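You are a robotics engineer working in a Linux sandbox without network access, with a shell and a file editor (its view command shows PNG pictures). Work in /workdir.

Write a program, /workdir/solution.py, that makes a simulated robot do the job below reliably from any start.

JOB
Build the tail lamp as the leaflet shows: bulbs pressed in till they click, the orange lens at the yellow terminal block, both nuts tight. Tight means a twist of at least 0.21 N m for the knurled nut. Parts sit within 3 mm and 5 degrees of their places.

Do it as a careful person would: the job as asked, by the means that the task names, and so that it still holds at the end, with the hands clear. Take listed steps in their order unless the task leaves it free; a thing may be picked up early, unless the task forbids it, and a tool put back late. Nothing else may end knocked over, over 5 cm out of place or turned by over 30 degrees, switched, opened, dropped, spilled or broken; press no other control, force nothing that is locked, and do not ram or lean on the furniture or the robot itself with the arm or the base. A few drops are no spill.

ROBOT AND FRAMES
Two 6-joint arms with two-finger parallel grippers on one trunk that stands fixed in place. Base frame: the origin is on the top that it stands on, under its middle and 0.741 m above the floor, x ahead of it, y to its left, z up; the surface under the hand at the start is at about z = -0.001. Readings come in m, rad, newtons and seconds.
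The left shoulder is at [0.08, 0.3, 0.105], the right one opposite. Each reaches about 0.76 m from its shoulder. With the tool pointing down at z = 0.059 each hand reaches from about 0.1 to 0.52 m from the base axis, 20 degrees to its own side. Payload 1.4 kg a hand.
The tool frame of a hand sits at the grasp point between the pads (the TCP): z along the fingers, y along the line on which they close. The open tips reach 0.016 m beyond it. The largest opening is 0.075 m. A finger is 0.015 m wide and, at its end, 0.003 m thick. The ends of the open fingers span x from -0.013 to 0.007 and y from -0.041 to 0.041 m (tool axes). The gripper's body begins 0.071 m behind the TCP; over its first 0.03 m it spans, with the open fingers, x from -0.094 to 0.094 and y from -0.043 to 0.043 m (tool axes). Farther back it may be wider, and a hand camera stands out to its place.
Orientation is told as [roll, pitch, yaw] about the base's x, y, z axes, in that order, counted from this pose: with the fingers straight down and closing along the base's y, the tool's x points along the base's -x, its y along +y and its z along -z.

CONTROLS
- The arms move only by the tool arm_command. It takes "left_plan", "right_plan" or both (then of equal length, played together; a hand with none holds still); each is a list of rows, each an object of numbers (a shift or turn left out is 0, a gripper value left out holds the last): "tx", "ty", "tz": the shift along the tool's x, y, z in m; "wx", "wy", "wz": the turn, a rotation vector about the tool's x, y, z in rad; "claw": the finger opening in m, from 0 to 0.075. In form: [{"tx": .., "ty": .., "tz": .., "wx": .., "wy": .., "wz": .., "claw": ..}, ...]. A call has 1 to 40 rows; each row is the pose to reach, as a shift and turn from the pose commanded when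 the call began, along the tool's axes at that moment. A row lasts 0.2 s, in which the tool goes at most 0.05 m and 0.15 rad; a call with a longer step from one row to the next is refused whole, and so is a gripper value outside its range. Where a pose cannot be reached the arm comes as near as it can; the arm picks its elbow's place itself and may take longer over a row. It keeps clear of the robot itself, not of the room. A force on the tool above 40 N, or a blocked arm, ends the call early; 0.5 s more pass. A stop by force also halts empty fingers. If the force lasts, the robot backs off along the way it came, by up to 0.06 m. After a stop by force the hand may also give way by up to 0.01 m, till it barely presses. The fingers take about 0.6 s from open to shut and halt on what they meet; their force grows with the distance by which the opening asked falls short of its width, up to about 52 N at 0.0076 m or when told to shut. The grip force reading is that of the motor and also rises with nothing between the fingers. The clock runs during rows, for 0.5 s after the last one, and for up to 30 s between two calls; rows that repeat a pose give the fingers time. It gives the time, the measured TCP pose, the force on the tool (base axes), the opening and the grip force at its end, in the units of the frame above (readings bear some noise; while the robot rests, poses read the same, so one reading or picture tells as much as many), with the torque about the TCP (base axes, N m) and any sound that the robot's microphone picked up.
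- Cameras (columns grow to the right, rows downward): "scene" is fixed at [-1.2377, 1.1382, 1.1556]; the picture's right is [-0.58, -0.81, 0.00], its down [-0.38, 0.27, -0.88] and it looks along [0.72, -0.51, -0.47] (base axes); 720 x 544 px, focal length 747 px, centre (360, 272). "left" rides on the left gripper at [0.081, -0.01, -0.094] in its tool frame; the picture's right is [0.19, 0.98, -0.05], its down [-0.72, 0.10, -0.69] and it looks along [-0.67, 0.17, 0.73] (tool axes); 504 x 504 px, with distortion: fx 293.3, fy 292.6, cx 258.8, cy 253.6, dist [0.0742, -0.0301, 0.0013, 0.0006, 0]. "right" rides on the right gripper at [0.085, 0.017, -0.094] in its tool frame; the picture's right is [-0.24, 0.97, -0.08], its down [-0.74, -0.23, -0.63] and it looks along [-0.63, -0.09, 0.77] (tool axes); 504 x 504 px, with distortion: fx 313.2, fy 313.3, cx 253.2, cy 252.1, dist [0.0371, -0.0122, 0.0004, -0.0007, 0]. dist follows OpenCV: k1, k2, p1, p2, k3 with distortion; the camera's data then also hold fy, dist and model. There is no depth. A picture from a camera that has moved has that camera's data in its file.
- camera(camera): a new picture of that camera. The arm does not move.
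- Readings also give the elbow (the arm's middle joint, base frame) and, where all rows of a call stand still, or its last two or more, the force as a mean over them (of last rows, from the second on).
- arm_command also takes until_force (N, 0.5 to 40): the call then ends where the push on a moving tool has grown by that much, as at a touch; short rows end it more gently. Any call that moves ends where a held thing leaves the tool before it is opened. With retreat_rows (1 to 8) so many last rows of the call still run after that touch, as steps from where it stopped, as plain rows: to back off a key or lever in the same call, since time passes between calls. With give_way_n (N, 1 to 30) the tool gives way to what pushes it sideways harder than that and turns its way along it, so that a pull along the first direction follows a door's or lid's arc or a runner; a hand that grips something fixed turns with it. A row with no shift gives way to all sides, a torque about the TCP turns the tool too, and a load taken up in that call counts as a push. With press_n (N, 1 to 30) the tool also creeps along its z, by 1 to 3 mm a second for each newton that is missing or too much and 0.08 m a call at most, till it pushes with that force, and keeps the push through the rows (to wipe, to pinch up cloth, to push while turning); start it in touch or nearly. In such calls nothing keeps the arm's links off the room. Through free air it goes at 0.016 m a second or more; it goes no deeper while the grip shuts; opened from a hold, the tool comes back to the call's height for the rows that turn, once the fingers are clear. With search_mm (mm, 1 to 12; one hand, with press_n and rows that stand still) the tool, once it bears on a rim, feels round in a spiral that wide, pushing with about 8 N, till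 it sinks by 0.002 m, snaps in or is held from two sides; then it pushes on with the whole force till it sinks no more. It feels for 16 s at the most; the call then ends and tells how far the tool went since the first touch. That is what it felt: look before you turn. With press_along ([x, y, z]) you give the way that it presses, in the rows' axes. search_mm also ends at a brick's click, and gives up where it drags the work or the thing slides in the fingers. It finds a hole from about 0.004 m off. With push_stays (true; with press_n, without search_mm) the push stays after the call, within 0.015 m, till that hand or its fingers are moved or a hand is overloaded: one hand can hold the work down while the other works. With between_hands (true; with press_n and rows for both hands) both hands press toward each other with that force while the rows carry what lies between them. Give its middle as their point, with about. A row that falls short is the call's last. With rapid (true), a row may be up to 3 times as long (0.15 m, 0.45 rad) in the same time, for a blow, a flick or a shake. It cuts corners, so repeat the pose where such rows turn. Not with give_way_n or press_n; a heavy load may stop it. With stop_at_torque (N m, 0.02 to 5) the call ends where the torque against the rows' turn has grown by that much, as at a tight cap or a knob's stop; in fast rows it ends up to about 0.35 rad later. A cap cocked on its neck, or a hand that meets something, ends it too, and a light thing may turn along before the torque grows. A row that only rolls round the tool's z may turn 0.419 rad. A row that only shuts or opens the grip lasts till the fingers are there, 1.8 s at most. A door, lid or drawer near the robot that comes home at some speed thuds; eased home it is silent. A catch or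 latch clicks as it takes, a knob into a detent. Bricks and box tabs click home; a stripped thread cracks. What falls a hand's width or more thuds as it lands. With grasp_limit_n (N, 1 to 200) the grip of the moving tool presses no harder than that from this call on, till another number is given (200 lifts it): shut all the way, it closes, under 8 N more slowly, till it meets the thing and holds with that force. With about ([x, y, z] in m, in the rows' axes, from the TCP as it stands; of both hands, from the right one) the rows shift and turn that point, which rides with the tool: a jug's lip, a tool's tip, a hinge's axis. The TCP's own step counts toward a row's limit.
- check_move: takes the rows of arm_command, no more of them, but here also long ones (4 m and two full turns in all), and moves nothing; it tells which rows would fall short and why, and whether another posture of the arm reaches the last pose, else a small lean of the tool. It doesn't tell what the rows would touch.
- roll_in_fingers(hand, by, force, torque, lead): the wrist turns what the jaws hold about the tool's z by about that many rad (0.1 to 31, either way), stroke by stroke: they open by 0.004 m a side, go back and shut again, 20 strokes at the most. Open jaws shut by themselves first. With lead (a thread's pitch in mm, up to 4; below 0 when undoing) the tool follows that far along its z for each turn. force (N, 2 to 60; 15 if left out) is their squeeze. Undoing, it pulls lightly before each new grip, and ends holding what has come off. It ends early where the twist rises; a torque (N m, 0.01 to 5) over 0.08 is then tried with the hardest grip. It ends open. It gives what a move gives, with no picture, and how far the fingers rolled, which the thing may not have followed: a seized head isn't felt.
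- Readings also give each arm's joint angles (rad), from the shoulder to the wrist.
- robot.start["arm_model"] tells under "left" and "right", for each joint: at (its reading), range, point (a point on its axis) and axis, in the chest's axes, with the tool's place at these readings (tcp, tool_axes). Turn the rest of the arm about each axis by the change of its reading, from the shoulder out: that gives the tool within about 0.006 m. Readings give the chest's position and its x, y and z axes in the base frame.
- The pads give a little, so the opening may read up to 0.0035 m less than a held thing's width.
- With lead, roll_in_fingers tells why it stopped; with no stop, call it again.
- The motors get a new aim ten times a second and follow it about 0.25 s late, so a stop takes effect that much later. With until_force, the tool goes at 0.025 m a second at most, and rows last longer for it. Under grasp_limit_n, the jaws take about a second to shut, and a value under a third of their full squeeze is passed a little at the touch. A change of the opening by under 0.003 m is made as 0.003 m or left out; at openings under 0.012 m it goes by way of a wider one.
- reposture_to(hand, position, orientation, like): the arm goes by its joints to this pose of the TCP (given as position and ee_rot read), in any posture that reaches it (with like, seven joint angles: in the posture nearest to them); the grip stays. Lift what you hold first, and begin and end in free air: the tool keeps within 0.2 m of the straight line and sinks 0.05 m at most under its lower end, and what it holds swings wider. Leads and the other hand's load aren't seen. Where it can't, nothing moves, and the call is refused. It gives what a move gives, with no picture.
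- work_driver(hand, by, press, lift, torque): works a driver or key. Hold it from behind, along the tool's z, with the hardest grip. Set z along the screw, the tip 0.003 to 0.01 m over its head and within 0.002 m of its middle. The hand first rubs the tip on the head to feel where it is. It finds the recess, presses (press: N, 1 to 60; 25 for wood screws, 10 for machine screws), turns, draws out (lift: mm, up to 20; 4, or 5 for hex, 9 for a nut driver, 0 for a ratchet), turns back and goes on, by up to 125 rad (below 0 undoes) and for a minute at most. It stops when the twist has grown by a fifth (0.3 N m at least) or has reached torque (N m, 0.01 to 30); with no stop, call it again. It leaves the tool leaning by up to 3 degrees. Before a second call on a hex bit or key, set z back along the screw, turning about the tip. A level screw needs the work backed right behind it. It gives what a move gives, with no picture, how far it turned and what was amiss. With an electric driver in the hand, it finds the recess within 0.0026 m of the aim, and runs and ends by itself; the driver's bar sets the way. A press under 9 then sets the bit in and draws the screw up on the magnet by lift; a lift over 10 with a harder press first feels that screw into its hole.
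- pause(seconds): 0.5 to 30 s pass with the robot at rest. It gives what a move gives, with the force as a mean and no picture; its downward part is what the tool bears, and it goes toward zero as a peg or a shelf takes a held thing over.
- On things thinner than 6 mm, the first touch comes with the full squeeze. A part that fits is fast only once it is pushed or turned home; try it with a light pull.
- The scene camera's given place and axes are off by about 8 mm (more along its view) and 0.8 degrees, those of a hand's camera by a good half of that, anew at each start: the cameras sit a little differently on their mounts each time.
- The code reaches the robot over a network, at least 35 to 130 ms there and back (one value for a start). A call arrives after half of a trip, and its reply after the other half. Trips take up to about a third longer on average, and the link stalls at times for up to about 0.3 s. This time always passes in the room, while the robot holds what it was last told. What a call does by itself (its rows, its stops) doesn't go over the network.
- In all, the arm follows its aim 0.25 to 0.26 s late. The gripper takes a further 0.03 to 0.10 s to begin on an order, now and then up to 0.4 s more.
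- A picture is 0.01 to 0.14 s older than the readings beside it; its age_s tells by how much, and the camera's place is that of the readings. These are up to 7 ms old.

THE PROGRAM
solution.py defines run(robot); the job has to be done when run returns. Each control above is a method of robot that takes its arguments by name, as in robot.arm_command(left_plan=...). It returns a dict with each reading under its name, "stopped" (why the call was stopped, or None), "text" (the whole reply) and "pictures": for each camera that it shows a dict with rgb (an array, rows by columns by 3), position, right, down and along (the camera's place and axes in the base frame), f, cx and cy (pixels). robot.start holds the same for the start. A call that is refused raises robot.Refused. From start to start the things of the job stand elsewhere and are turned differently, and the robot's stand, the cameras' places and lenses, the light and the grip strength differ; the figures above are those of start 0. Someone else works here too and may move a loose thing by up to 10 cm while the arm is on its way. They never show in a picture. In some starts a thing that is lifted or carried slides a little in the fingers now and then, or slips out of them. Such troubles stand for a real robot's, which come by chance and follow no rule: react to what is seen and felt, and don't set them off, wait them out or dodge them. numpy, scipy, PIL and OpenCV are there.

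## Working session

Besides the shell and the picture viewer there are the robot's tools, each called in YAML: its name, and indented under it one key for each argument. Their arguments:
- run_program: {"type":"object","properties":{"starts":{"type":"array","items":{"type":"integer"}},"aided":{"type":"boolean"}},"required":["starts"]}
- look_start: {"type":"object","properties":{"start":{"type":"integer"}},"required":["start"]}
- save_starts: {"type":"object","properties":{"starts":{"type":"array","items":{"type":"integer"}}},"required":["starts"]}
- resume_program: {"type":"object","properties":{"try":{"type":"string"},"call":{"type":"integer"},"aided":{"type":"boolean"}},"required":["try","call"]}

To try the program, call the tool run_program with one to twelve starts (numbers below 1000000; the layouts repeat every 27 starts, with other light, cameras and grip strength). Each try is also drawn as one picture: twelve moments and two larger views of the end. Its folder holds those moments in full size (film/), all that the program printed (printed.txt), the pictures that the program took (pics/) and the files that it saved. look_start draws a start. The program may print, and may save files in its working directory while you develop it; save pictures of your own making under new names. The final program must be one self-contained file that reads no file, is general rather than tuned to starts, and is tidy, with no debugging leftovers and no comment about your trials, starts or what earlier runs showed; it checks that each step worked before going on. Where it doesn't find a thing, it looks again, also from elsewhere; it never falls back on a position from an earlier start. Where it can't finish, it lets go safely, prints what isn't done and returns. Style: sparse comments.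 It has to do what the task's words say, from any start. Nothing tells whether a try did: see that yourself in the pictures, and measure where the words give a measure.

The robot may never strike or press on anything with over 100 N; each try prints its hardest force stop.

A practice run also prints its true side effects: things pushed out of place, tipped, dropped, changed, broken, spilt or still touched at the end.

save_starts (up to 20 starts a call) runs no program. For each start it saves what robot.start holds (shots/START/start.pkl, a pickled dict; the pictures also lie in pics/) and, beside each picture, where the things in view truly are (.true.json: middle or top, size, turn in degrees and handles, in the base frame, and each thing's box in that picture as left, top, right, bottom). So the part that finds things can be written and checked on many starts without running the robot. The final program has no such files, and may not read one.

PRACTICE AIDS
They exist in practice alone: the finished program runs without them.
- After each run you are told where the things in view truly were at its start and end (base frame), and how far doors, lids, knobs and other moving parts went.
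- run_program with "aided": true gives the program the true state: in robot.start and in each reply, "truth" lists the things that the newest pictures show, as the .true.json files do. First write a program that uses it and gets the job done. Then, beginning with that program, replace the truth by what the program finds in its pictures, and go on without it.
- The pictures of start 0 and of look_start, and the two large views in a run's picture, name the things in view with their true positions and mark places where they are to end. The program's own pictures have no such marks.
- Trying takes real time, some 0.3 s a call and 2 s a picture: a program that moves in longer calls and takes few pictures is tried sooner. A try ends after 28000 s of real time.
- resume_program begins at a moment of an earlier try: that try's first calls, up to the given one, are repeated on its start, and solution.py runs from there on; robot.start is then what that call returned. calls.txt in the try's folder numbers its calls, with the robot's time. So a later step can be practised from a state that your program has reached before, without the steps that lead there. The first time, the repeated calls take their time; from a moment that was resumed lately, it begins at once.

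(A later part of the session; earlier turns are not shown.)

View /workdir/v/a.jpg

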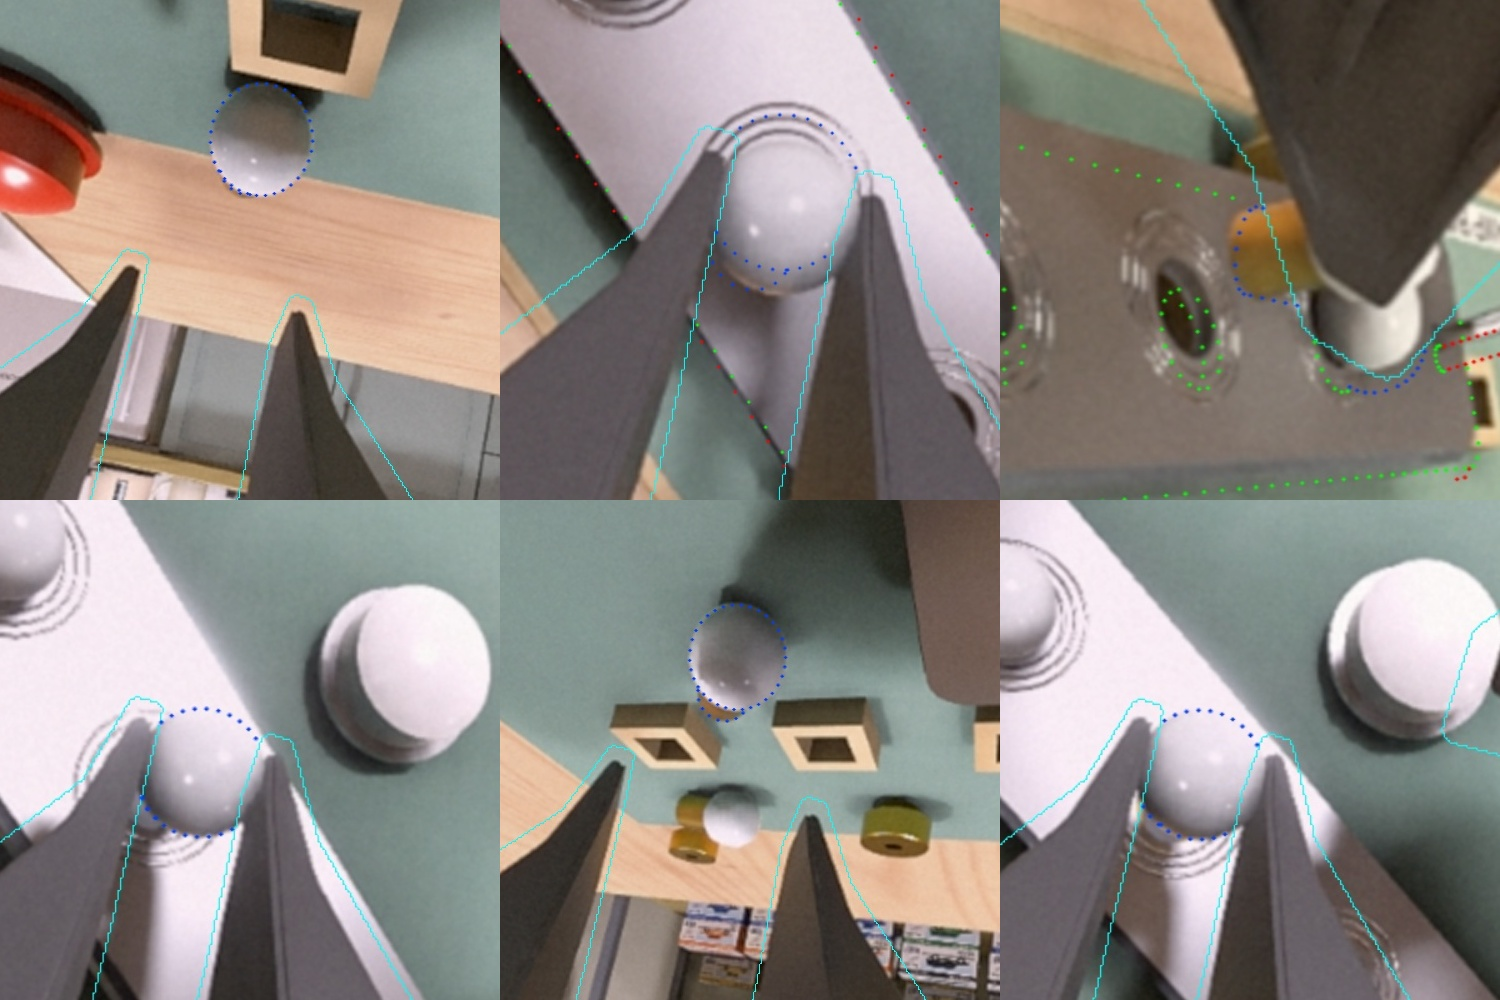

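```bash
cd /workdir && for s in 168 173 171 167 174 165; do echo == $s; grep "GRASP.*bulb\|SEARCH bulb\|PRINT.*\(bulb\|pose\)\|settle.* in [5-9] " runs/038_start$s/log.txt | sed 's/  */ /g; s/array//g; s/PRINT Setback://' | head -${N:-17} | cut -c1-150; done
```

```text
== 168
87 SEARCH bulb [([298.99, 324.47, 15.79]), ([240.08, 364.01, 30.94]), ([416.61, 352.6 , 15.38])] [0.83 0.81 0.8 0.41 0.4 ] cpu 26
118 GRASP left bulb [240.08 364.01 30.94] [0. 0.02 1. ] cost 0.6 tilt -5.0 gap 39
161 GRASP left bulb [416.61 352.6 15.38] [-0.52 -0.83 0.2 ] cost 8.2 tilt 29.0 gap 28
246  the bulb does not go in.
257 GRASP left bulb [298.99 324.47 15.79] [-0.98 0.04 0.19] cost 9.1 tilt 37.0 gap 32
269 settle left 4.4 -> 3.5 in 5 [-3.73 0. -1.85]
269  the bulb could not be reached as it lies.
278 SEARCH bulb [([298.96, 324.76, 15.99])] [0.79 0.72 0.39] cpu 81
278 GRASP left bulb [298.96 324.76 15.99] [-0.98 0.04 0.19] cost 9.1 tilt 37.0 gap 32
288 settle left 3.1 -> 2.8 in 5 [-2.69 -0. -1.96]
288  the bulb could not be reached as it lies.
297 SEARCH bulb [([298.89, 324.78, 16.1 ])] [0.8 0.67 0.56] cpu 84
297 GRASP left bulb [298.89 324.78 16.1 ] [-0.98 0.05 0.21] cost 8.9 tilt 37.0 gap 33
308 settle left 3.0 -> 2.6 in 5 [-2.73 -0.24 -1.48]
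308  the bulb could not be reached as it lies.
317 SEARCH bulb [([298.93, 324.8 , 15.9 ])] [0.82 0.64 0.47] cpu 87
317 GRASP left bulb [298.93 324.8 15.9 ] [-0.98 0.05 0.21] cost 9.0 tilt 37.0 gap 32
== 173
87 SEARCH bulb [([272.19, 381.36, 20.01]), ([415.6 , 336.96, 20.39]), ([298.71, 320.04, 19.95])] [0.87 0.83 0.74 0.51 0.48] cpu 40
117 GRASP left bulb [272.19 381.36 20.01] [-0.92 0.34 0.18] cost 6.6 tilt 29.0 gap 36
157 GRASP left bulb [253.92 206.24 52.19] [ 0. -0. 1.] cost 0.8 tilt -5.0 gap 40
171 GRASP left bulb [298.71 320.04 19.95] [-0.83 0.49 0.26] cost 8.5 tilt 29.0 gap 29
197 GRASP left bulb [253.05 146.72 52.19] [ 0. -0. 1.] cost 0.7 tilt -5.0 gap 40
212  the bulb cannot be gripped as it lies.
218 SEARCH bulb [([412.52, 336.07, 20.03])] [0.72 0.44 0.4 ] cpu 55
220  the bulb cannot be gripped as it lies.
226 SEARCH bulb [([412.76, 336.05, 19.35])] [0.58 0.24 0.24] cpu 57
228  the bulb cannot be gripped as it lies.
234 SEARCH bulb [([412.59, 335.98, 20.28])] [0.7 0.45 0.23] cpu 59
236  the bulb cannot be gripped as it lies.
242 SEARCH bulb [([412.47, 336.34, 20.16])] [0.57 0.31 0.17] cpu 61
244  the bulb cannot be gripped as it lies.
250 SEARCH bulb [([412.88, 336.03, 19.23])] [0.58 0.43 0.32] cpu 64
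252 GRASP left bulb [412.88 336.03 19.23] [ 0.35 -0.93 -0.12] cost 9.0 tilt 56.0 gap 29
260  a pose is out of reach.
== 171
90 SEARCH bulb [([343.51, 285.82, 18.71]), ([264.73, 303.34, 32.38]), ([458.54, 259.66, 10.79])] [0.82 0.74 0.7 0.51 0. ] cpu 35
127 GRASP left bulb [264.73 303.34 32.38] [ 0.02 -0.02 1. ] cost 0.8 tilt -5.0 gap 36
162 GRASP left bulb [343.51 285.82 18.71] [0.95 0.21 0.24] cost 14.1 tilt -50.0 gap 28
189 GRASP left bulb [258.4 133.6 46.29] [0. 0. 1.] cost 0.7 tilt -5.0 gap 37
206  the bulb does not sit in its place.
211 GRASP left bulb [458.54 259.66 10.79] [ 0.79 0.6 -0.16] cost 2.4 tilt -56.0 gap 37
214  the bulb is no longer where it was seen.
223 SEARCH bulb [([457.88, 260.17, 11.38])] [0.73 0.32 0.3 ] cpu 48
225 GRASP left bulb [457.88 260.17 11.38] [ 0.77 0.61 -0.18] cost 2.6 tilt -56.0 gap 37
228  the bulb is no longer where it was seen.
237 SEARCH bulb [([458.02, 260.38, 10.72])] [0.65 0.23 0.17] cpu 51
239 GRASP left bulb [458.02 260.38 10.72] [ 0.77 0.61 -0.17] cost 2.5 tilt -56.0 gap 37
242  the bulb is no longer where it was seen.
251 SEARCH bulb [([458.31, 260.46, 10.1 ])] [0.64 0.62 0.43] cpu 54
253 GRASP left bulb [458.31 260.46 10.1 ] [ 0.77 0.61 -0.18] cost 2.5 tilt -56.0 gap 37
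256  the bulb is no longer where it was seen.
265 SEARCH bulb [([457.75, 260.51, 11.09])] [0.65 0.34 0.34] cpu 56
== 167
89 SEARCH bulb [([554.08, 349.66, 12.44]), ([348.87, 335.5 , 20.07]), ([316.14, 315.21, 35.01])] [0.69 0.58 0.56 0.44 0.38] cpu 24
120 GRASP left bulb [316.14 315.21 35.01] [0.39 0.59 0.71] cost 3.8 tilt -29.0 gap 38
160 GRASP left bulb [348.87 335.5 20.07] [-0.05 0.99 0.1 ] cost 10.4 tilt -44.0 gap 29
192 GRASP left bulb [289.98 137.44 49.8 ] [ 0. -0. 1.] cost 0.7 tilt -5.0 gap 38
209 GRASP left bulb [554.08 349.66 12.44] [ 0.9 -0.41 0.17] cost 2.0 tilt -56.0 gap 38
212  the bulb is no longer where it was seen.
221 SEARCH bulb [([553.96, 349.7 , 12.75])] [0.67 0.26 0.22] cpu 48
223 GRASP left bulb [553.96 349.7 12.75] [ 0.9 -0.39 0.2 ] cost 2.0 tilt -56.0 gap 38
235  the bulb has to be laid down and gripped anew.
249 SEARCH bulb [([340.63, 373.21, 20.62])] [0.66 0.36 0.29] cpu 54
249 GRASP left bulb [340.63 373.21 20.62] [-0.07 -0.98 0.2 ] cost 6.4 tilt 37.0 gap 38
279 GRASP left bulb [284.96 82.14 49.8 ] [-0. 0. 1.] cost 0.7 tilt -10.0 gap 38
298  the bulb does not sit in its place.
307 SEARCH bulb [] [0.33 0.3 0. ] cpu 59
313 SEARCH bulb [] [0.43 0.39 0.26] cpu 82
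319 SEARCH bulb [] [0.3 0.25 0. ] cpu 83
326 SEARCH bulb [] [0 0 0] cpu 84
== 174
89 SEARCH bulb [([311.86, 401.13, 13.35]), ([433.99, 433.87, 13.42]), ([250.22, 442.36, 28.9 ])] [0.83 0.83 0.78 0.48 0.35] cpu 28
118 GRASP left bulb [250.22 442.36 28.9 ] [0.02 0.01 1. ] cost 0.6 tilt -5.0 gap 39
148 GRASP left bulb [311.86 401.13 13.35] [-0.89 -0.4 0.22] cost 6.1 tilt 33.0 gap 39
176 GRASP left bulb [250.99 252.39 44.69] [-0. -0. 1.] cost 0.6 tilt -5.0 gap 39
192 GRASP left bulb [433.99 433.87 13.42] [ 0.52 -0.83 0.2 ] cost 10.6 tilt 47.0 gap 37
213  the bulb has slipped.
230 SEARCH bulb [([400.63, 514.72, 12.63])] [0.65 0.61 0.35] cpu 58
230 GRASP left bulb [400.63 514.72 12.63] [-0.62 -0.71 0.34] cost 4.5 tilt 24.0 gap 39
250  the bulb has slipped.
269 SEARCH bulb [([329.76, 562.48, 8.03])] [0.57 0.43 0.37] cpu 68
271 GRASP left bulb [329.76 562.48 8.03] [0.96 0.19 0.22] cost 1.1 tilt -56.0 gap 39
274  the bulb is no longer where it was seen.
283 SEARCH bulb [] [0.53 0.34 0.19] cpu 70
289 SEARCH bulb [] [0.53 0.4 0.36] cpu 72
295 SEARCH bulb [([330.74, 564.31, 4.84])] [0.57 0.4 0.36] cpu 73
297 GRASP left bulb [330.74 564.31 4.84] [0.95 0.22 0.21] cost 1.1 tilt -56.0 gap 39
307 settle left 1.5 -> 0.8 in 5 [-0.18 -0.52 -0.85]
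== 165
85 SEARCH bulb [([384.92, 317.59, 14.79]), ([223.67, 335.84, 28.73]), ([307.16, 349.77, 14.54])] [0.71 0.69 0.65 0.46 0.41] cpu 25
215 GRASP left bulb [223.67 335.84 28.73] [ 0.01 -0. 1. ] cost 0.8 tilt -5.0 gap 38
248 GRASP left bulb [384.92 317.59 14.79] [-0.96 -0.1 0.25] cost 7.7 tilt 37.0 gap 30
270  the bulb has slipped.
284 GRASP left bulb [307.16 349.77 14.54] [-0.11 -0.96 0.26] cost 6.7 tilt 55.0 gap 27
295  the bulb has to be laid down and gripped anew.
310 SEARCH bulb [([323.68, 413.05, 14.45])] [0.79 0.72 0.37] cpu 87
310 GRASP left bulb [323.68 413.05 14.45] [-0.96 0.04 0.26] cost 5.4 tilt 29.0 gap 38
340  the bulb has slipped.
362 SEARCH bulb [([396.53, 443.24, 14.27])] [0.64 0.5 0.36] cpu 98
362 GRASP left bulb [396.53 443.24 14.27] [0.04 0.99 0.15] cost 10.9 tilt -44.0 gap 38
372 settle left 1.8 -> 2.1 in 5 [-0.58 0.53 -2.41]
394 GRASP left bulb [210.22 179.19 43.36] [ 0. -0. 1.] cost 0.7 tilt -5.0 gap 38
415 SEARCH bulb [] [0.55 0.42 0.31] cpu 103
421 SEARCH bulb [] [0.4 0.31 0.3 ] cpu 105
427 SEARCH bulb [([436.03, 475.48, 7.54])] [0.65 0.59 0.34] cpu 106
427 GRASP left bulb [436.03 475.48 7.54] [0.56 0.74 0.38] cost 13.5 tilt -50.0 gap 38
```

```bash
cd /workdir && cat > crop.py <<'EOF'
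import cv2, numpy as np, sys, glob
# crop.py cols size pattern[:x0,y0,w] ...
cols, size = int(sys.argv[1]), int(sys.argv[2]); ims=[]
for a in sys.argv[3:]:
    p,*b=a.split(':'); f=sorted(glob.glob('runs/'+p))[0]; im=cv2.imread(f)
    if b: x,y,w=map(int,b[0].split(',')); im=im[y:y+w,x:x+w]
    im=cv2.resize(im,(size,size),interpolation=cv2.INTER_AREA); cv2.putText(im,f[14:],(3,14),0,0.45,(0,255,255),1); ims.append(im)
ims+=[ims[0]*0]*(-len(ims)%cols)
cv2.imwrite('v/a.jpg',np.vstack([np.hstack(ims[i:i+cols]) for i in range(0,len(ims),cols)]))
EOF
python3 crop.py 3 420 '038_start171/o0214_grasp*:200,100,600' '038_start171/o0228_grasp*:200,100,600' '038_start167/o0212_grasp*:200,100,600' '038_start168/o026[01]_grasp*:200,100,600' '038_start173/o0218_hunt*:0,0,1008' '038_start174/o0274_grasp*:200,100,600'; grep -B1 "214 PRINT\|228 PRINT" runs/038_start171/log.txt | grep track
```

```text
  track grasp bulb 0.76 credit 0.32 [-0.6  -0.12  2.61 49.51 41.06 37.01]
  track grasp bulb 0.80 credit 0.33 [ 0.45  0.04  0.87  5.93 -4.91 19.19]Traceback (most recent call last):
  File "/workdir/crop.py", line 5, in <module>
    p,*b=a.split(':'); f=sorted(glob.glob('runs/'+p))[0]; im=cv2.imread(f)
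                         ~~~~~~~~~~~~~~~~~~~~~~~~~~~~^^^
IndexError: list index out of range
```

View /workdir/v/a.jpg

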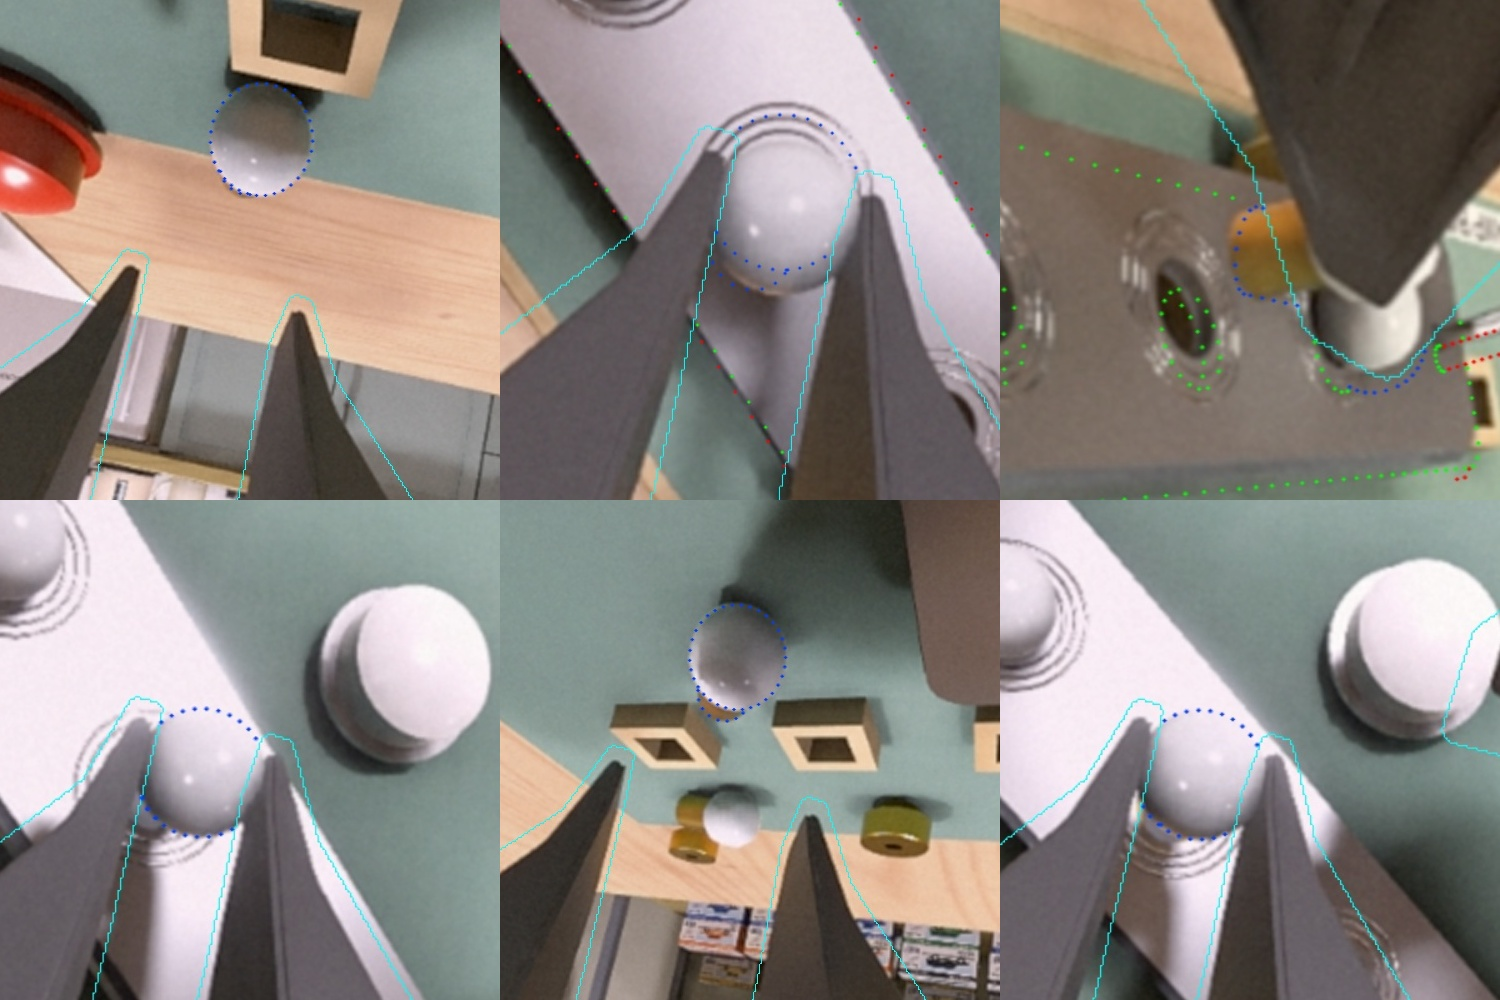

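```bash
cd /workdir && rm v/a.jpg; python3 crop.py 3 420 '038_start171/o0214_grasp*:200,100,600' '038_start171/o0228_grasp*:200,100,600' '038_start167/o0212_grasp*:200,100,600' '038_start168/o02[56]?_grasp*:200,100,600' '038_start173/o0218_hunt*:0,0,1008' '038_start174/o0274_grasp*:200,100,600'
```

```text
(no output)
```

View /workdir/v/a.jpg

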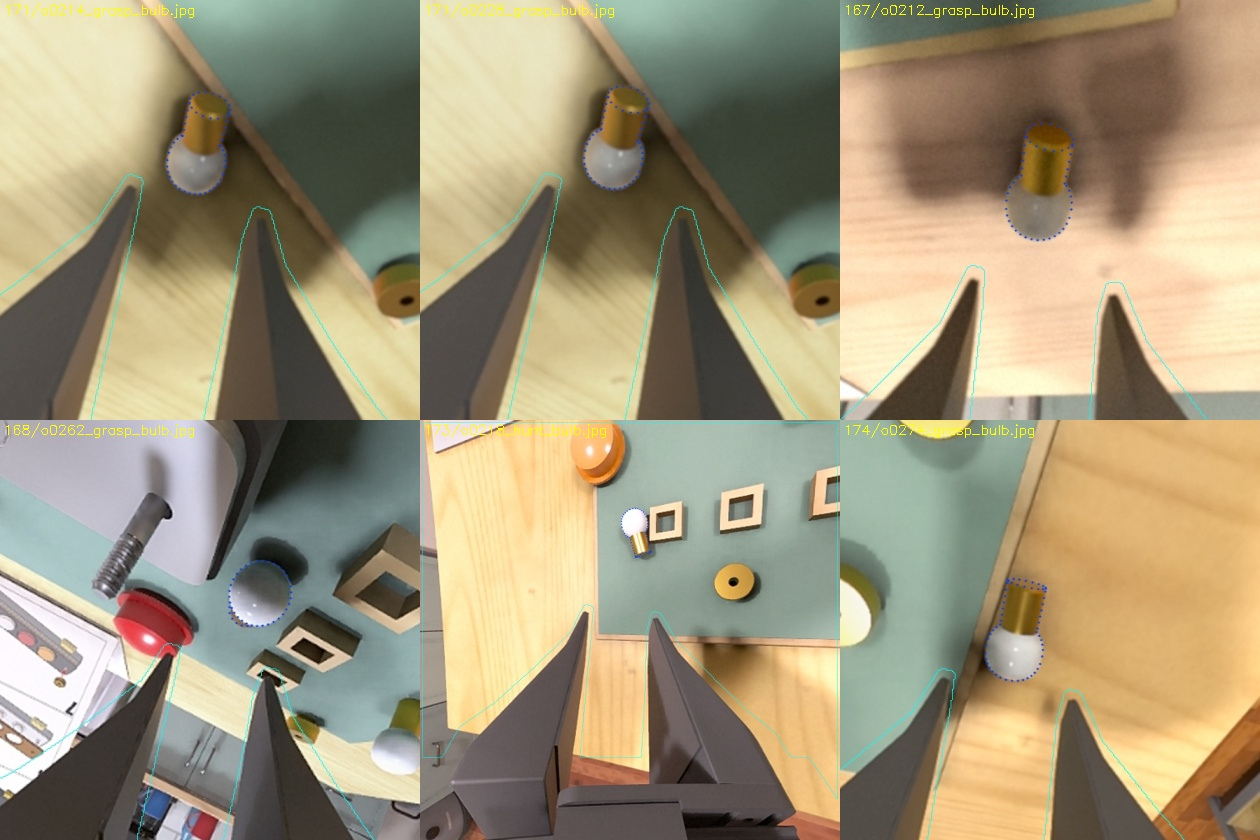

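```bash
cd /workdir && wc -l src/*.py && cat src/g_hands.py
```

```text
  109 src/a_geom.py
  257 src/b_shapes.py
  257 src/c_arm.py
  322 src/d_vision.py
  372 src/e_cell.py
  168 src/f_survey.py
  185 src/g_hands.py
  265 src/h_job.py
 1935 total
# ---------------------------------------------------------------- handling the parts

HOVER = 0.04
PAD = np.array([0, 0, 0.0115])
ROUGH = (1.2 * MM, 1.2 * MM, 0.04)
WIDTH = {'lens': 41, 'bulb': 22, 'nut': 26, **dict.fromkeys(PLATES, 56)}
SQUEEZE = {'lens': 25, 'bulb': 35, 'nut': 30, **dict.fromkeys(PLATES, 35)}
FINGERTIPS_AT = {'lens': 13, 'nut': 6, **dict.fromkeys(PLATES, -3.5)}


def feet(kind):
    return np.outer(STUDS, X) if kind in PLATES else ring(WIDTH[kind] / 2.5, 0, 4)


def grips(thing, most):
    """The ways to hold a part leaning by up to so many degrees, as its poses in the tool's frame, and their costs."""
    kind, k = thing.kind, thing.k
    tilt, offset = grid(np.radians(np.arange(-most, most + 1, 5)), (0, 20, 40, 55, 70, 85) if kind in PLATES else (0,)).T
    overhang = (TIP - PAD[2]) * np.cos(tilt) + np.maximum(0.007 * np.sin(tilt), -0.004 * np.sin(tilt))
    height = GLASS * k if kind == 'bulb' else FINGERTIPS_AT[kind] * k + overhang
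    held_at = np.outer(offset * k, -X) + np.outer(height, Z)
    return pose(PAD, about(Y, tilt) @ FINGERS_DOWN) @ pose(-held_at), (tilt / 0.5) ** 2 + (offset / 60) ** 2


class Hands:
    def __init__(self, cell):
        self.cell = cell

    def postures(self, arm, thing, T, ways, lift=HOVER):
        """For each way to hold a part that is at T: the cost of its best turn about its own axis, that pose,
        and the room beside the fingers."""
        cell, gap, flat = self.cell, WIDTH[thing.kind] * thing.k + 0.006, thing.kind in PLATES
        if not flat:
            T = pose(T[:3, 3], swing(Z, T[:3, 2]) @ about(Z, np.arctan2(T[1, 2], T[0, 2])))
        poses = T @ pose(R=about(Z, np.arange(0, 6.28, np.pi if flat else np.pi / 12)))
        tools = shifted(poses @ inv(ways)[:, None], 0.006 * flat * Z).reshape(-1, 4, 4)
        q, above = arm.joints_for(tools), arm.joints_for(shifted(tools, lift * Z))
        leeway = np.minimum(arm.leeway(q), arm.leeway(above))
        cost, room, ok = np.full(len(q), np.inf), np.zeros(len(q)), np.flatnonzero(leeway > 0.04)
        for posture in (q, above):
            ok = ok[cell.clearance(arm, posture[ok], gap, [thing], cell.table, False) > 0] if len(ok) else ok
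        if len(ok):
            beneath = [cell.board] + [part for part in cell.lamp if part.reach > 0.1]
            room[ok] = cell.clearance(arm, q[ok], gap, [thing] + beneath, -1, False)
            cost[ok] = (5 * np.exp(-room / 0.004) + 4 * np.exp(-leeway / 0.15) + 0.1 * q[:, 5] ** 2
                        + (between(tools[:, :3, 2], -Z) / 0.5) ** 2 + (tools[:, 2, 1] / 0.2) ** 2)[ok]
        cost, room = cost.reshape(len(ways), -1), room.reshape(len(ways), -1)
        best = cost.argmin(1)
        return cost.min(1), poses[best], room[np.arange(len(ways)), best]

    def plan(self, arm, thing, T, goal=None, lift=HOVER):
        """The best grip on a part at T that also serves at the goal: cost, the part's pose, the grip, the opening."""
        most = {'bulb': 100, 'nut': 35 if goal is None else 0}.get(thing.kind, 35)
        ways, awkward = grips(thing, most)
        cost, poses, room = self.postures(arm, thing, T, ways)
        cost += 0.1 * awkward if goal is None else awkward + self.postures(arm, thing, goal, ways, lift)[0]
        best = cost.argmin()
        gap = WIDTH[thing.kind] * thing.k + np.clip(room[best] + 0.003, 0.005, 0.016)
        return cost[best], poses[best], ways[best], min(gap, 0.075)

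    def grasp(self, arm, thing, plan):
        cell, flat = self.cell, thing.kind in PLATES
        _, thing.T, grip, gap = plan
        cell.travel(arm, arm.joints_for(shifted(thing.T @ inv(grip), HOVER * Z)), gap)
        view = cell.photo(arm)
        track(thing, [view], cell.things, spread(0.0025, 0.001 + 0.002 * flat, 0.02, 0.03), draws=400, count=1)
        if credit(thing, [view], cell.things) < 0.45:
            raise Lost(thing, 'is no longer where it was seen')
        tool = thing.T @ inv(grip)
        arm.glide(shifted(tool, 0.02 * Z))
        arm.settle(shifted(tool, 0.02 * Z), [PAD], (1.5 * MM, 4 * MM, 0.05), 4)
        arm.glide(shifted(tool, 0.001 * Z), 0.03)
        arm.settle(tool, [PAD], ROUGH, 5)
        if arm.error(tool, [PAD], (0.003, 0.0035 + 0.003 * flat, 0.1)) > 1:
            raise Lost(thing, 'could not be reached as it lies')
        arm.fingers(0, SQUEEZE[thing.kind])
        if abs(arm.gap + 0.001 - WIDTH[thing.kind] * thing.k) > 0.004:
            raise Lost(thing, 'was missed by the fingers')
        arm.held, arm.grip, arm.clicked = thing, inv(arm.tool) @ thing.T, False
        arm.grip[1, 3] -= put(arm.grip @ inv(grip), PAD)[1]

    def lift(self, arm):
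        start = arm.tool
        arm.bias = arm.bias + arm.burden(arm.q)
        arm.glide(shifted(start, 0.02 * Z), 0.03, free=False)
        if arm.tool[2, 3] < start[2, 3] + 0.013 and arm.force[2] < -4:
            arm.glide(start, 0.02, free=False)
            thing = arm.held
            self.release(arm)
            raise Lost(thing, 'is stuck where it lies')
        arm.glide(shifted(start, HOVER * Z), 0.04)
        self.check_hold(arm, self.cell.photo(arm))

    def hold_down(self, arm, spots, force):
        """Presses shut fingertips on one of the spots, the earlier in the list the better."""
        cell = self.cell
        index, tilt, aside, spin = grid(range(len(spots)), np.arange(0, 1.2, 0.1), (-0.6, -0.3, 0, 0.3, 0.6),
                                        np.arange(0, 6.2, 0.52)).T
        P = spots[index.astype(int)]
        back = bearing(np.arctan2(*(arm.base - spots[0])[1::-1]) + aside, tilt).T
        tools = pose(P, swing(Z, back) @ about(Z, spin) @ FINGERS_DOWN) @ pose(-TIP * Z)
        q, above = (arm.joints_for(shifted(tools, z * Z)) for z in (0.016, HOVER))
        leeway = np.minimum(arm.leeway(q), arm.leeway(above))
        ok = np.flatnonzero(leeway > 0.1)
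        ok = ok[np.argsort((0.2 * index + 2 * tilt + aside ** 2 + 0.2 * q[:, 5] ** 2 + 0.2 / leeway)[ok])][:400]
        ok = [i for i in ok if cell.clearance(arm, np.array([q[i], above[i]]), 0, floor=cell.table).min() > 0.006]
        tool = tools[ok[cell.travel(arm, above[ok], 0.003)]]
        arm.glide(shifted(tool, 0.012 * Z))
        arm.glide(shifted(tool, -0.003 * Z), 0.02, free=False)
        arm.press(-force * Z, put(arm.tool, TIP * Z), steps=8)

    def holds(self, arm):
        return arm.held is not None and arm.gap > WIDTH[arm.held.kind] * arm.held.k - 0.008

    def hold_doubt(self, arm):
        lean = 0.06 if arm.held.kind == 'bulb' else 0.02
        A = np.kron(np.eye(2), arm.tool[:3, :3])
        A[:3, 3:] = np.cross(arm.tool[:3, :3].T, arm.held.pivot - put(arm.tool, PAD)).T
        return A @ np.diag([0.0012, 0.0004, 0.0012, lean, 0.06, lean]) ** 2 @ A.T

    def check_hold(self, arm, view):
        """Finds how the part sits in the hand from the hand's own picture."""
        thing, scene, tool = arm.held, self.cell.things, view.T @ inv(arm.mount)
        start = shifted(thing.T, -put(inv(tool), thing.pivot)[1] * tool[:3, 1])
        for widen in (1, 9) if self.holds(arm) else ():
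            thing.T = start
            if track(thing, [view], scene, widen * self.hold_doubt(arm), draws=200 * widen, count=2) > 0.55:
                arm.grip = inv(tool) @ thing.T
                return
        raise Setback(f'the {thing.name} has slipped')

    def observe(self, arm):
        """Finds the lamp, the hand and what it holds from both cameras."""
        cell, thing = self.cell, arm.held
        views = [cell.photo(arm), cell.photo(cell.other(arm))]
        self.check_hold(arm, views[0])
        thing.ride(views[0])
        cell.anchor(views)
        if thing.kind == 'bulb':
            axes = unit(np.vstack([ring(0.2 * i, 1, 6 * i) for i in (1, 2, 3)])) @ thing.T[:3, :3].T
            starts = [thing.T] + orient_bulb(thing, axes, views, cell.things)
            best_fit(thing, starts, views, cell.things, 2 * self.hold_doubt(arm))
        cell.anchor(views, {thing: self.hold_doubt(arm)})
        thing.ride(None)
        arm.trim = views[0].T @ inv(arm.tool @ arm.mount) @ arm.trim
        arm.grip = inv(arm.tool) @ thing.T
        return views

    def release(self, arm):
        thing = arm.held
        arm.relax()
        arm.held = None
        arm.fingers(WIDTH[thing.kind] * thing.k + 0.01)
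        arm.rise(0.03)

    def resting_places(self, thing):
        """Poses in which the part could be laid down."""
        cell = self.cell
        if thing.kind in PLATES:
            return [cell.racks[thing.kind]]
        spots = cell.board.at(grid(np.arange(-170, 171, 20), np.arange(-90, 91, 20), (0,)))
        room = np.min([t.distance(spots + 0.01 * Z) for t in cell.things if t not in (thing, cell.board)], 0)
        handy = np.minimum(room, 0.06) - 0.15 * np.abs(norm(spots - cell.left.base, axis=1) - 0.3)
        attitudes = [np.eye(4)]
        if thing.kind == 'bulb':
            lying = swing(Z, ring(1, 0.18))
            attitudes += list(pose(GLASS_R * thing.k * Z, lying) @ pose(-GLASS * thing.k * Z))
        return [shifted(T, spots[i]) for i in peaks(spots, handy, 0.06, 4) if room[i] > 0.03 for T in attitudes]

    def set_down(self, arm, goal=None):
        """Lays the held part down, best where the left hand can take it on to the goal."""
        cell, thing, options = self.cell, arm.held, []
        for T in self.resting_places(thing):
            cost, poses, _ = self.postures(arm, thing, shifted(T, 0.002 * Z), arm.grip[None])
            if np.isfinite(cost[0]):
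                onward = 0 if goal is None or arm is cell.right else self.plan(arm, thing, T, goal)[0]
                options.append((-cost[0] - min(onward, 100), shifted(poses[0] @ inv(arm.grip), -0.003 * Z)))
        if not options:
            raise Setback(f'there is no place to lay the {thing.name} down')
        tools = np.array(best_of(options, 6))
        chosen = cell.travel(arm, arm.joints_for(shifted(tools, HOVER * Z)))
        arm.glide(tools[chosen], 0.03, free=False)
        self.release(arm)
```

```bash
cd /workdir && cat src/h_job.py
```

```text
# ---------------------------------------------------------------- fitting one part

# Heights of a part's underside above the housing's foot, in mm: seated, on the rim of its entry, and safely past that.
SEAT = {'reflector': 25, 'bulb': 14, 'gasket': 29, 'lens': 28.5, 'bezel': 38, 'nut': 42.8}
RIM = {'reflector': 56, 'bulb': 25, 'gasket': 56, 'lens': 35, 'bezel': 59, 'nut': 56}
ENTERED = {'reflector': 53, 'bulb': 19.5, 'gasket': 53, 'lens': 32, 'bezel': 53, 'nut': 52}
ABOVE = {**dict.fromkeys(PLATES, 80), 'bulb': 50, 'lens': 66, 'nut': 70}
OVERTRAVEL = {'lens': 0.01, 'bulb': 0.01, 'nut': 0.008, **dict.fromkeys(PLATES, 0.016)}
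TURN_STEP = np.pi / 24
TIGHT = 0.21 + 0.12  # N m, with a margin for the noise in the wrist's reading


class Fitting:
    """One step of the leaflet: a part of that name goes into its seat, x mm along the housing."""

    def __init__(self, cell, name, x):
        self.cell, self.hands, self.survey = cell, Hands(cell), Survey(cell)
        self.name, self.kind, self.x = name, name.split()[-1], x
        self.arm = self.thing = None
        self.idle_twists = [0.1]

    def seat(self, thing=None, height=None):
        """The seat in the housing's frame, or a pose at that height over it, turned as near as may be to the thing."""
        R = np.eye(3) if thing is None else (inv(self.cell.housing.T) @ thing.T)[:3, :3]
        R = about(Z, np.pi * (R[0, 0] < 0)) if self.kind in PLATES else swing(R[:, 2], Z) @ R
        return pose(np.array([self.x, 0, height or SEAT[self.kind]]) * self.cell.k, R)

    @property
    def goal(self):
        return self.cell.housing.T @ self.seat()

    @property
    def lift(self):
        return (ABOVE[self.kind] - SEAT[self.kind] - 6) * self.cell.k

    def place_of(self, thing):
        """How far the part is off the seat's axis, and how high its underside is at its lowest and highest, in mm."""
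        P = self.cell.housing.local(thing.at(feet(self.kind)))
        off = P - put(self.seat(thing), feet(self.kind) * thing.k) / thing.k
        return norm(off[:, :2], axis=1).max(), P[:, 2].min(), P[:, 2].max()

    def has_entered(self, thing):
        off, _, high = self.place_of(thing)
        return off < 6 and high < ENTERED[self.kind]

    def attempt(self):
        self.take()
        if not self.has_entered(self.thing):
            self.hands.lift(self.arm)
            self.bring()
            self.enter()
        {'bulb': self.click_in, 'nut': self.screw_on}.get(self.kind, self.lay_in)()
        self.verify()

    def take(self):
        cell, hands = self.cell, self.hands
        loose = [thing for thing in cell.things if thing.name == self.name and thing.seat is None]
        loose = [thing for thing in loose if self.has_entered(thing)] or loose or self.survey.hunt(self.name)
        arms = cell.arms[::-1] if self.kind in PLATES else cell.arms
        for goal, arm in itertools.product((self.goal, None), arms):
            cell.park(cell.other(arm))
            plans = {thing: hands.plan(arm, thing, thing.T, goal, self.lift) for thing in loose}
            thing = min(plans, key=lambda thing: plans[thing][0])
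            if np.isfinite(plans[thing][0]):
                self.arm, self.thing = arm, thing
                hands.grasp(arm, thing, plans[thing])
                if goal is not None:
                    return
                hands.lift(arm)
                raise Setback(f'the {self.name} has to be laid down and gripped anew')
        raise Lost(loose[0], 'cannot be gripped as it lies')

    def bring(self):
        cell, arm = self.cell, self.arm
        cost, poses, _ = self.hands.postures(arm, self.thing, shifted(self.goal, 0.003 * Z), arm.grip[None], self.lift)
        if np.isinf(cost[0]):
            raise Setback(f'the {self.name} cannot be set in as it is held')
        cell.travel(arm, arm.joints_for(shifted(poses[0] @ inv(arm.grip), (self.lift + 0.003) * Z)))
        self.watch(0.18)

    def watch(self, distance):
        """Takes the other hand's camera to where it sees the seat and the room above it."""
        cell, other = self.cell, self.cell.other(self.arm)
        points = put(shifted(self.goal, 0.6 * self.lift * Z), np.vstack([feet(self.kind), ring(35, 0, 4)]) * cell.k)
        azimuth = np.arctan2(*(other.base - points.mean(0))[1::-1])
        cell.travel(other, cell.vantages(other, points, bearing(azimuth, 0.9), distance, ignore=cell.things), 0.075)

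    def move_to(self, height, beyond=0.0):
        """Moves the part to that height on the seat's axis; if the aim lies beyond it, it may bear on something."""
        T = shifted(self.cell.housing.T @ self.seat(self.thing, height) @ inv(self.arm.grip), -beyond * Z)
        self.arm.glide(T, 0.02 if beyond else 0.03, free=not beyond)

    def enter(self):
        """Lowers the part into its entry; where it lands on the rim, lifts it and aims anew."""
        arm, rim = self.arm, RIM[self.kind]
        for _ in range(12):
            self.hands.observe(arm)
            off, low, _ = self.place_of(self.thing)
            if off > 25:
                self.bring()
            elif off > 4 and low < rim + 2:
                arm.rise(0.02)
            elif off > 4:
                self.move_to(max(low, rim + 12))
            else:
                self.move_to(rim + 5)
                self.move_to(rim, OVERTRAVEL[self.kind])
                if self.kind == 'bulb':
                    arm.press(-6 * Z, self.thing.pivot)
                else:
                    self.hands.observe(arm)
                if self.has_entered(self.thing):
                    return
                self.move_to(rim + 14)
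        raise Setback(f'the {self.name} does not go in')

    def lay_in(self):
        self.move_to(SEAT[self.kind], 0.003)
        self.hands.release(self.arm)

    def click_in(self):
        arm, bulb, hands = self.arm, self.thing, self.hands
        if between(arm.tool[:3, 2], -Z) > 0.4:
            hands.release(arm)
            bulb.T = self.cell.housing.T @ self.seat(bulb, SEAT['bulb'] + 3)
            self.take()
        for force in (8, 13, 18, 23, 27, 31, 34):
            if not self.arm.clicked:
                self.arm.press(-force * Z, bulb.pivot)
        hands.release(self.arm)

    def on_stud(self):
        return self.cell.housing.T @ self.seat(height=np.mean(self.place_of(self.thing)[1:]))

    def arc(self):
        """The hand's poses, seen from the nut, along the longest free clockwise turn about it."""
        cell, arm = self.cell, self.arm
        tools = pose(R=about(Z, np.arange(0, 6.28, TURN_STEP))) @ inv(grips(self.thing, 0)[0][0])
        q = arm.joints_for(self.on_stud() @ tools)
        order = np.argsort(-q[:, 5] * arm.axes[5, 2])
        free = (arm.leeway(q) > 0.08) & (cell.clearance(arm, q, arm.gap, [self.thing], cell.table) > 0.003)
        longest = max(np.split(order, np.flatnonzero(~free[order])), key=len)[1:]
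        if len(longest) < 5:
            raise Setback('there is no room to turn the nut')
        return tools[longest]

    def screw_on(self):
        cell, arm, nut = self.cell, self.arm, self.thing
        self.hands.release(arm)
        self.watch(0.3)
        arc, gap = self.arc(), arm.gap
        cell.travel(arm, arm.joints_for(shifted(self.on_stud() @ arc[0], 0.025 * Z)))
        for _ in range(int(55 / TURN_STEP / (len(arc) - 1))):
            nut.T = self.on_stud()
            cell.anchor([cell.photo(each) for each in cell.arms], {nut: spread(0.0003, 0.0015, 0.002, 0)})
            tools = self.on_stud() @ arc
            arm.glide(tools[0], 0.03)
            arm.settle(tools[0], [PAD], ROUGH, 3)
            stroke = arm.joints_for(tools)
            if self.turn_nut(stroke[1:]):
                arm.relax()
                arm.fingers(gap)
                return arm.rise(0.03)
            arm.fingers(gap)
            arm.trace(stroke[-2::-1])
        raise Lost(nut, 'does not get tight')

    def turn_nut(self, stroke):
        """Turns with a light grip or, near the seat, firmly and step by step; tells whether the nut is tight."""
        arm, near = self.arm, self.place_of(self.thing)[1] < SEAT['nut'] + 1.5
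        arm.fingers(0, 200 if near else 18)
        for part in stroke[:, None] if near else [stroke]:
            if abs(arm.gap + 0.0015 - WIDTH['nut'] * self.cell.k) > 0.003 or not arm.trace(part, free=False):
                raise Lost(self.thing, 'has slipped from the fingers')
            if not near:
                self.idle_twists.append(arm.moment[2])
            elif arm.moment[2] > np.median(self.idle_twists) + TIGHT:
                return True
        return False

    def verify(self):
        """Checks with both cameras that the part is in its seat; from then on it counts as part of the lamp."""
        cell, thing = self.cell, self.thing
        views = [cell.photo(arm) for arm in cell.arms]
        thing.seat = self.seat(thing)
        thing.ride(cell.housing)
        cell.anchor(views)
        doubt = spread(0.001, 0.002, 0.02, 0.005)
        share = track(thing, views, cell.things, doubt, draws=400, count=2)
        off, low, high = self.place_of(thing)
        if share < 0.45 or off > 2.5 or max(high - SEAT[self.kind], SEAT[self.kind] - low) > 1.8:
            thing.ride(None).seat = None
            raise Lost(thing, 'does not sit in its place')


# ---------------------------------------------------------------- the job

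class Job:
    ATTEMPTS = 8

    def __init__(self, robot):
        self.cell = Cell(robot)
        self.hands = Hands(self.cell)
        self.steps = ([('reflector', 0)] + [('bulb', x) for x in SOCKETS] + [('gasket', 0)]
                      + list(zip(LENSES, SOCKETS)) + [('bezel', 0)] + [('nut', x) for x in STUDS])

    def prepare(self):
        calibration = Calibration(self.cell)
        calibration.run()
        Survey(self.cell).run([view for view, *_ in calibration.sightings])

    def work(self):
        while self.steps:
            self.persist(Fitting(self.cell, *self.steps[0]))
            del self.steps[0]

    def persist(self, fitting):
        trouble = None
        for _ in range(self.ATTEMPTS):
            try:
                if trouble:
                    self.recover(getattr(trouble, 'thing', None), fitting.goal)
                return fitting.attempt()
            except (Setback, self.cell.robot.Refused) as setback:
                print(f'Setback: {setback}.')
                trouble = setback
        raise Setback('too many attempts failed')

    def recover(self, lost=None, goal=None):
        """Gets both hands empty and up in free air, and forgets where the parts in doubt are."""
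        cell = self.cell
        doubtful = {arm.held for arm in cell.arms} | {lost}
        for arm in cell.arms:
            if self.hands.holds(arm):
                arm.relax()
                arm.rise(0.04)
                cell.park(cell.other(arm))
                self.hands.set_down(arm, goal)
            elif arm.tool[2, 3] < cell.floor + 0.05:
                arm.relax()
                arm.fingers(arm.gap + 0.008)
                arm.rise(0.04)
            arm.held = None
        for thing in doubtful & set(cell.things):
            cell.last_seen[thing.name] = thing.T
            cell.things.remove(thing)

    def withdraw(self):
        for arm in self.cell.arms[::-1] * 2:
            try:
                self.recover()
                self.cell.park(arm)
            except (Setback, self.cell.robot.Refused) as reason:
                print(f'While withdrawing: {reason}.')


def run(robot):
    job = Job(robot)
    try:
        job.prepare()
        job.work()
    except (Setback, robot.Refused) as reason:
        print(f'Stopped: {reason}.')
    job.withdraw()
    print('Not done: ' + ', '.join(name for name, _ in job.steps) if job.steps else 'The tail lamp is built.')
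```

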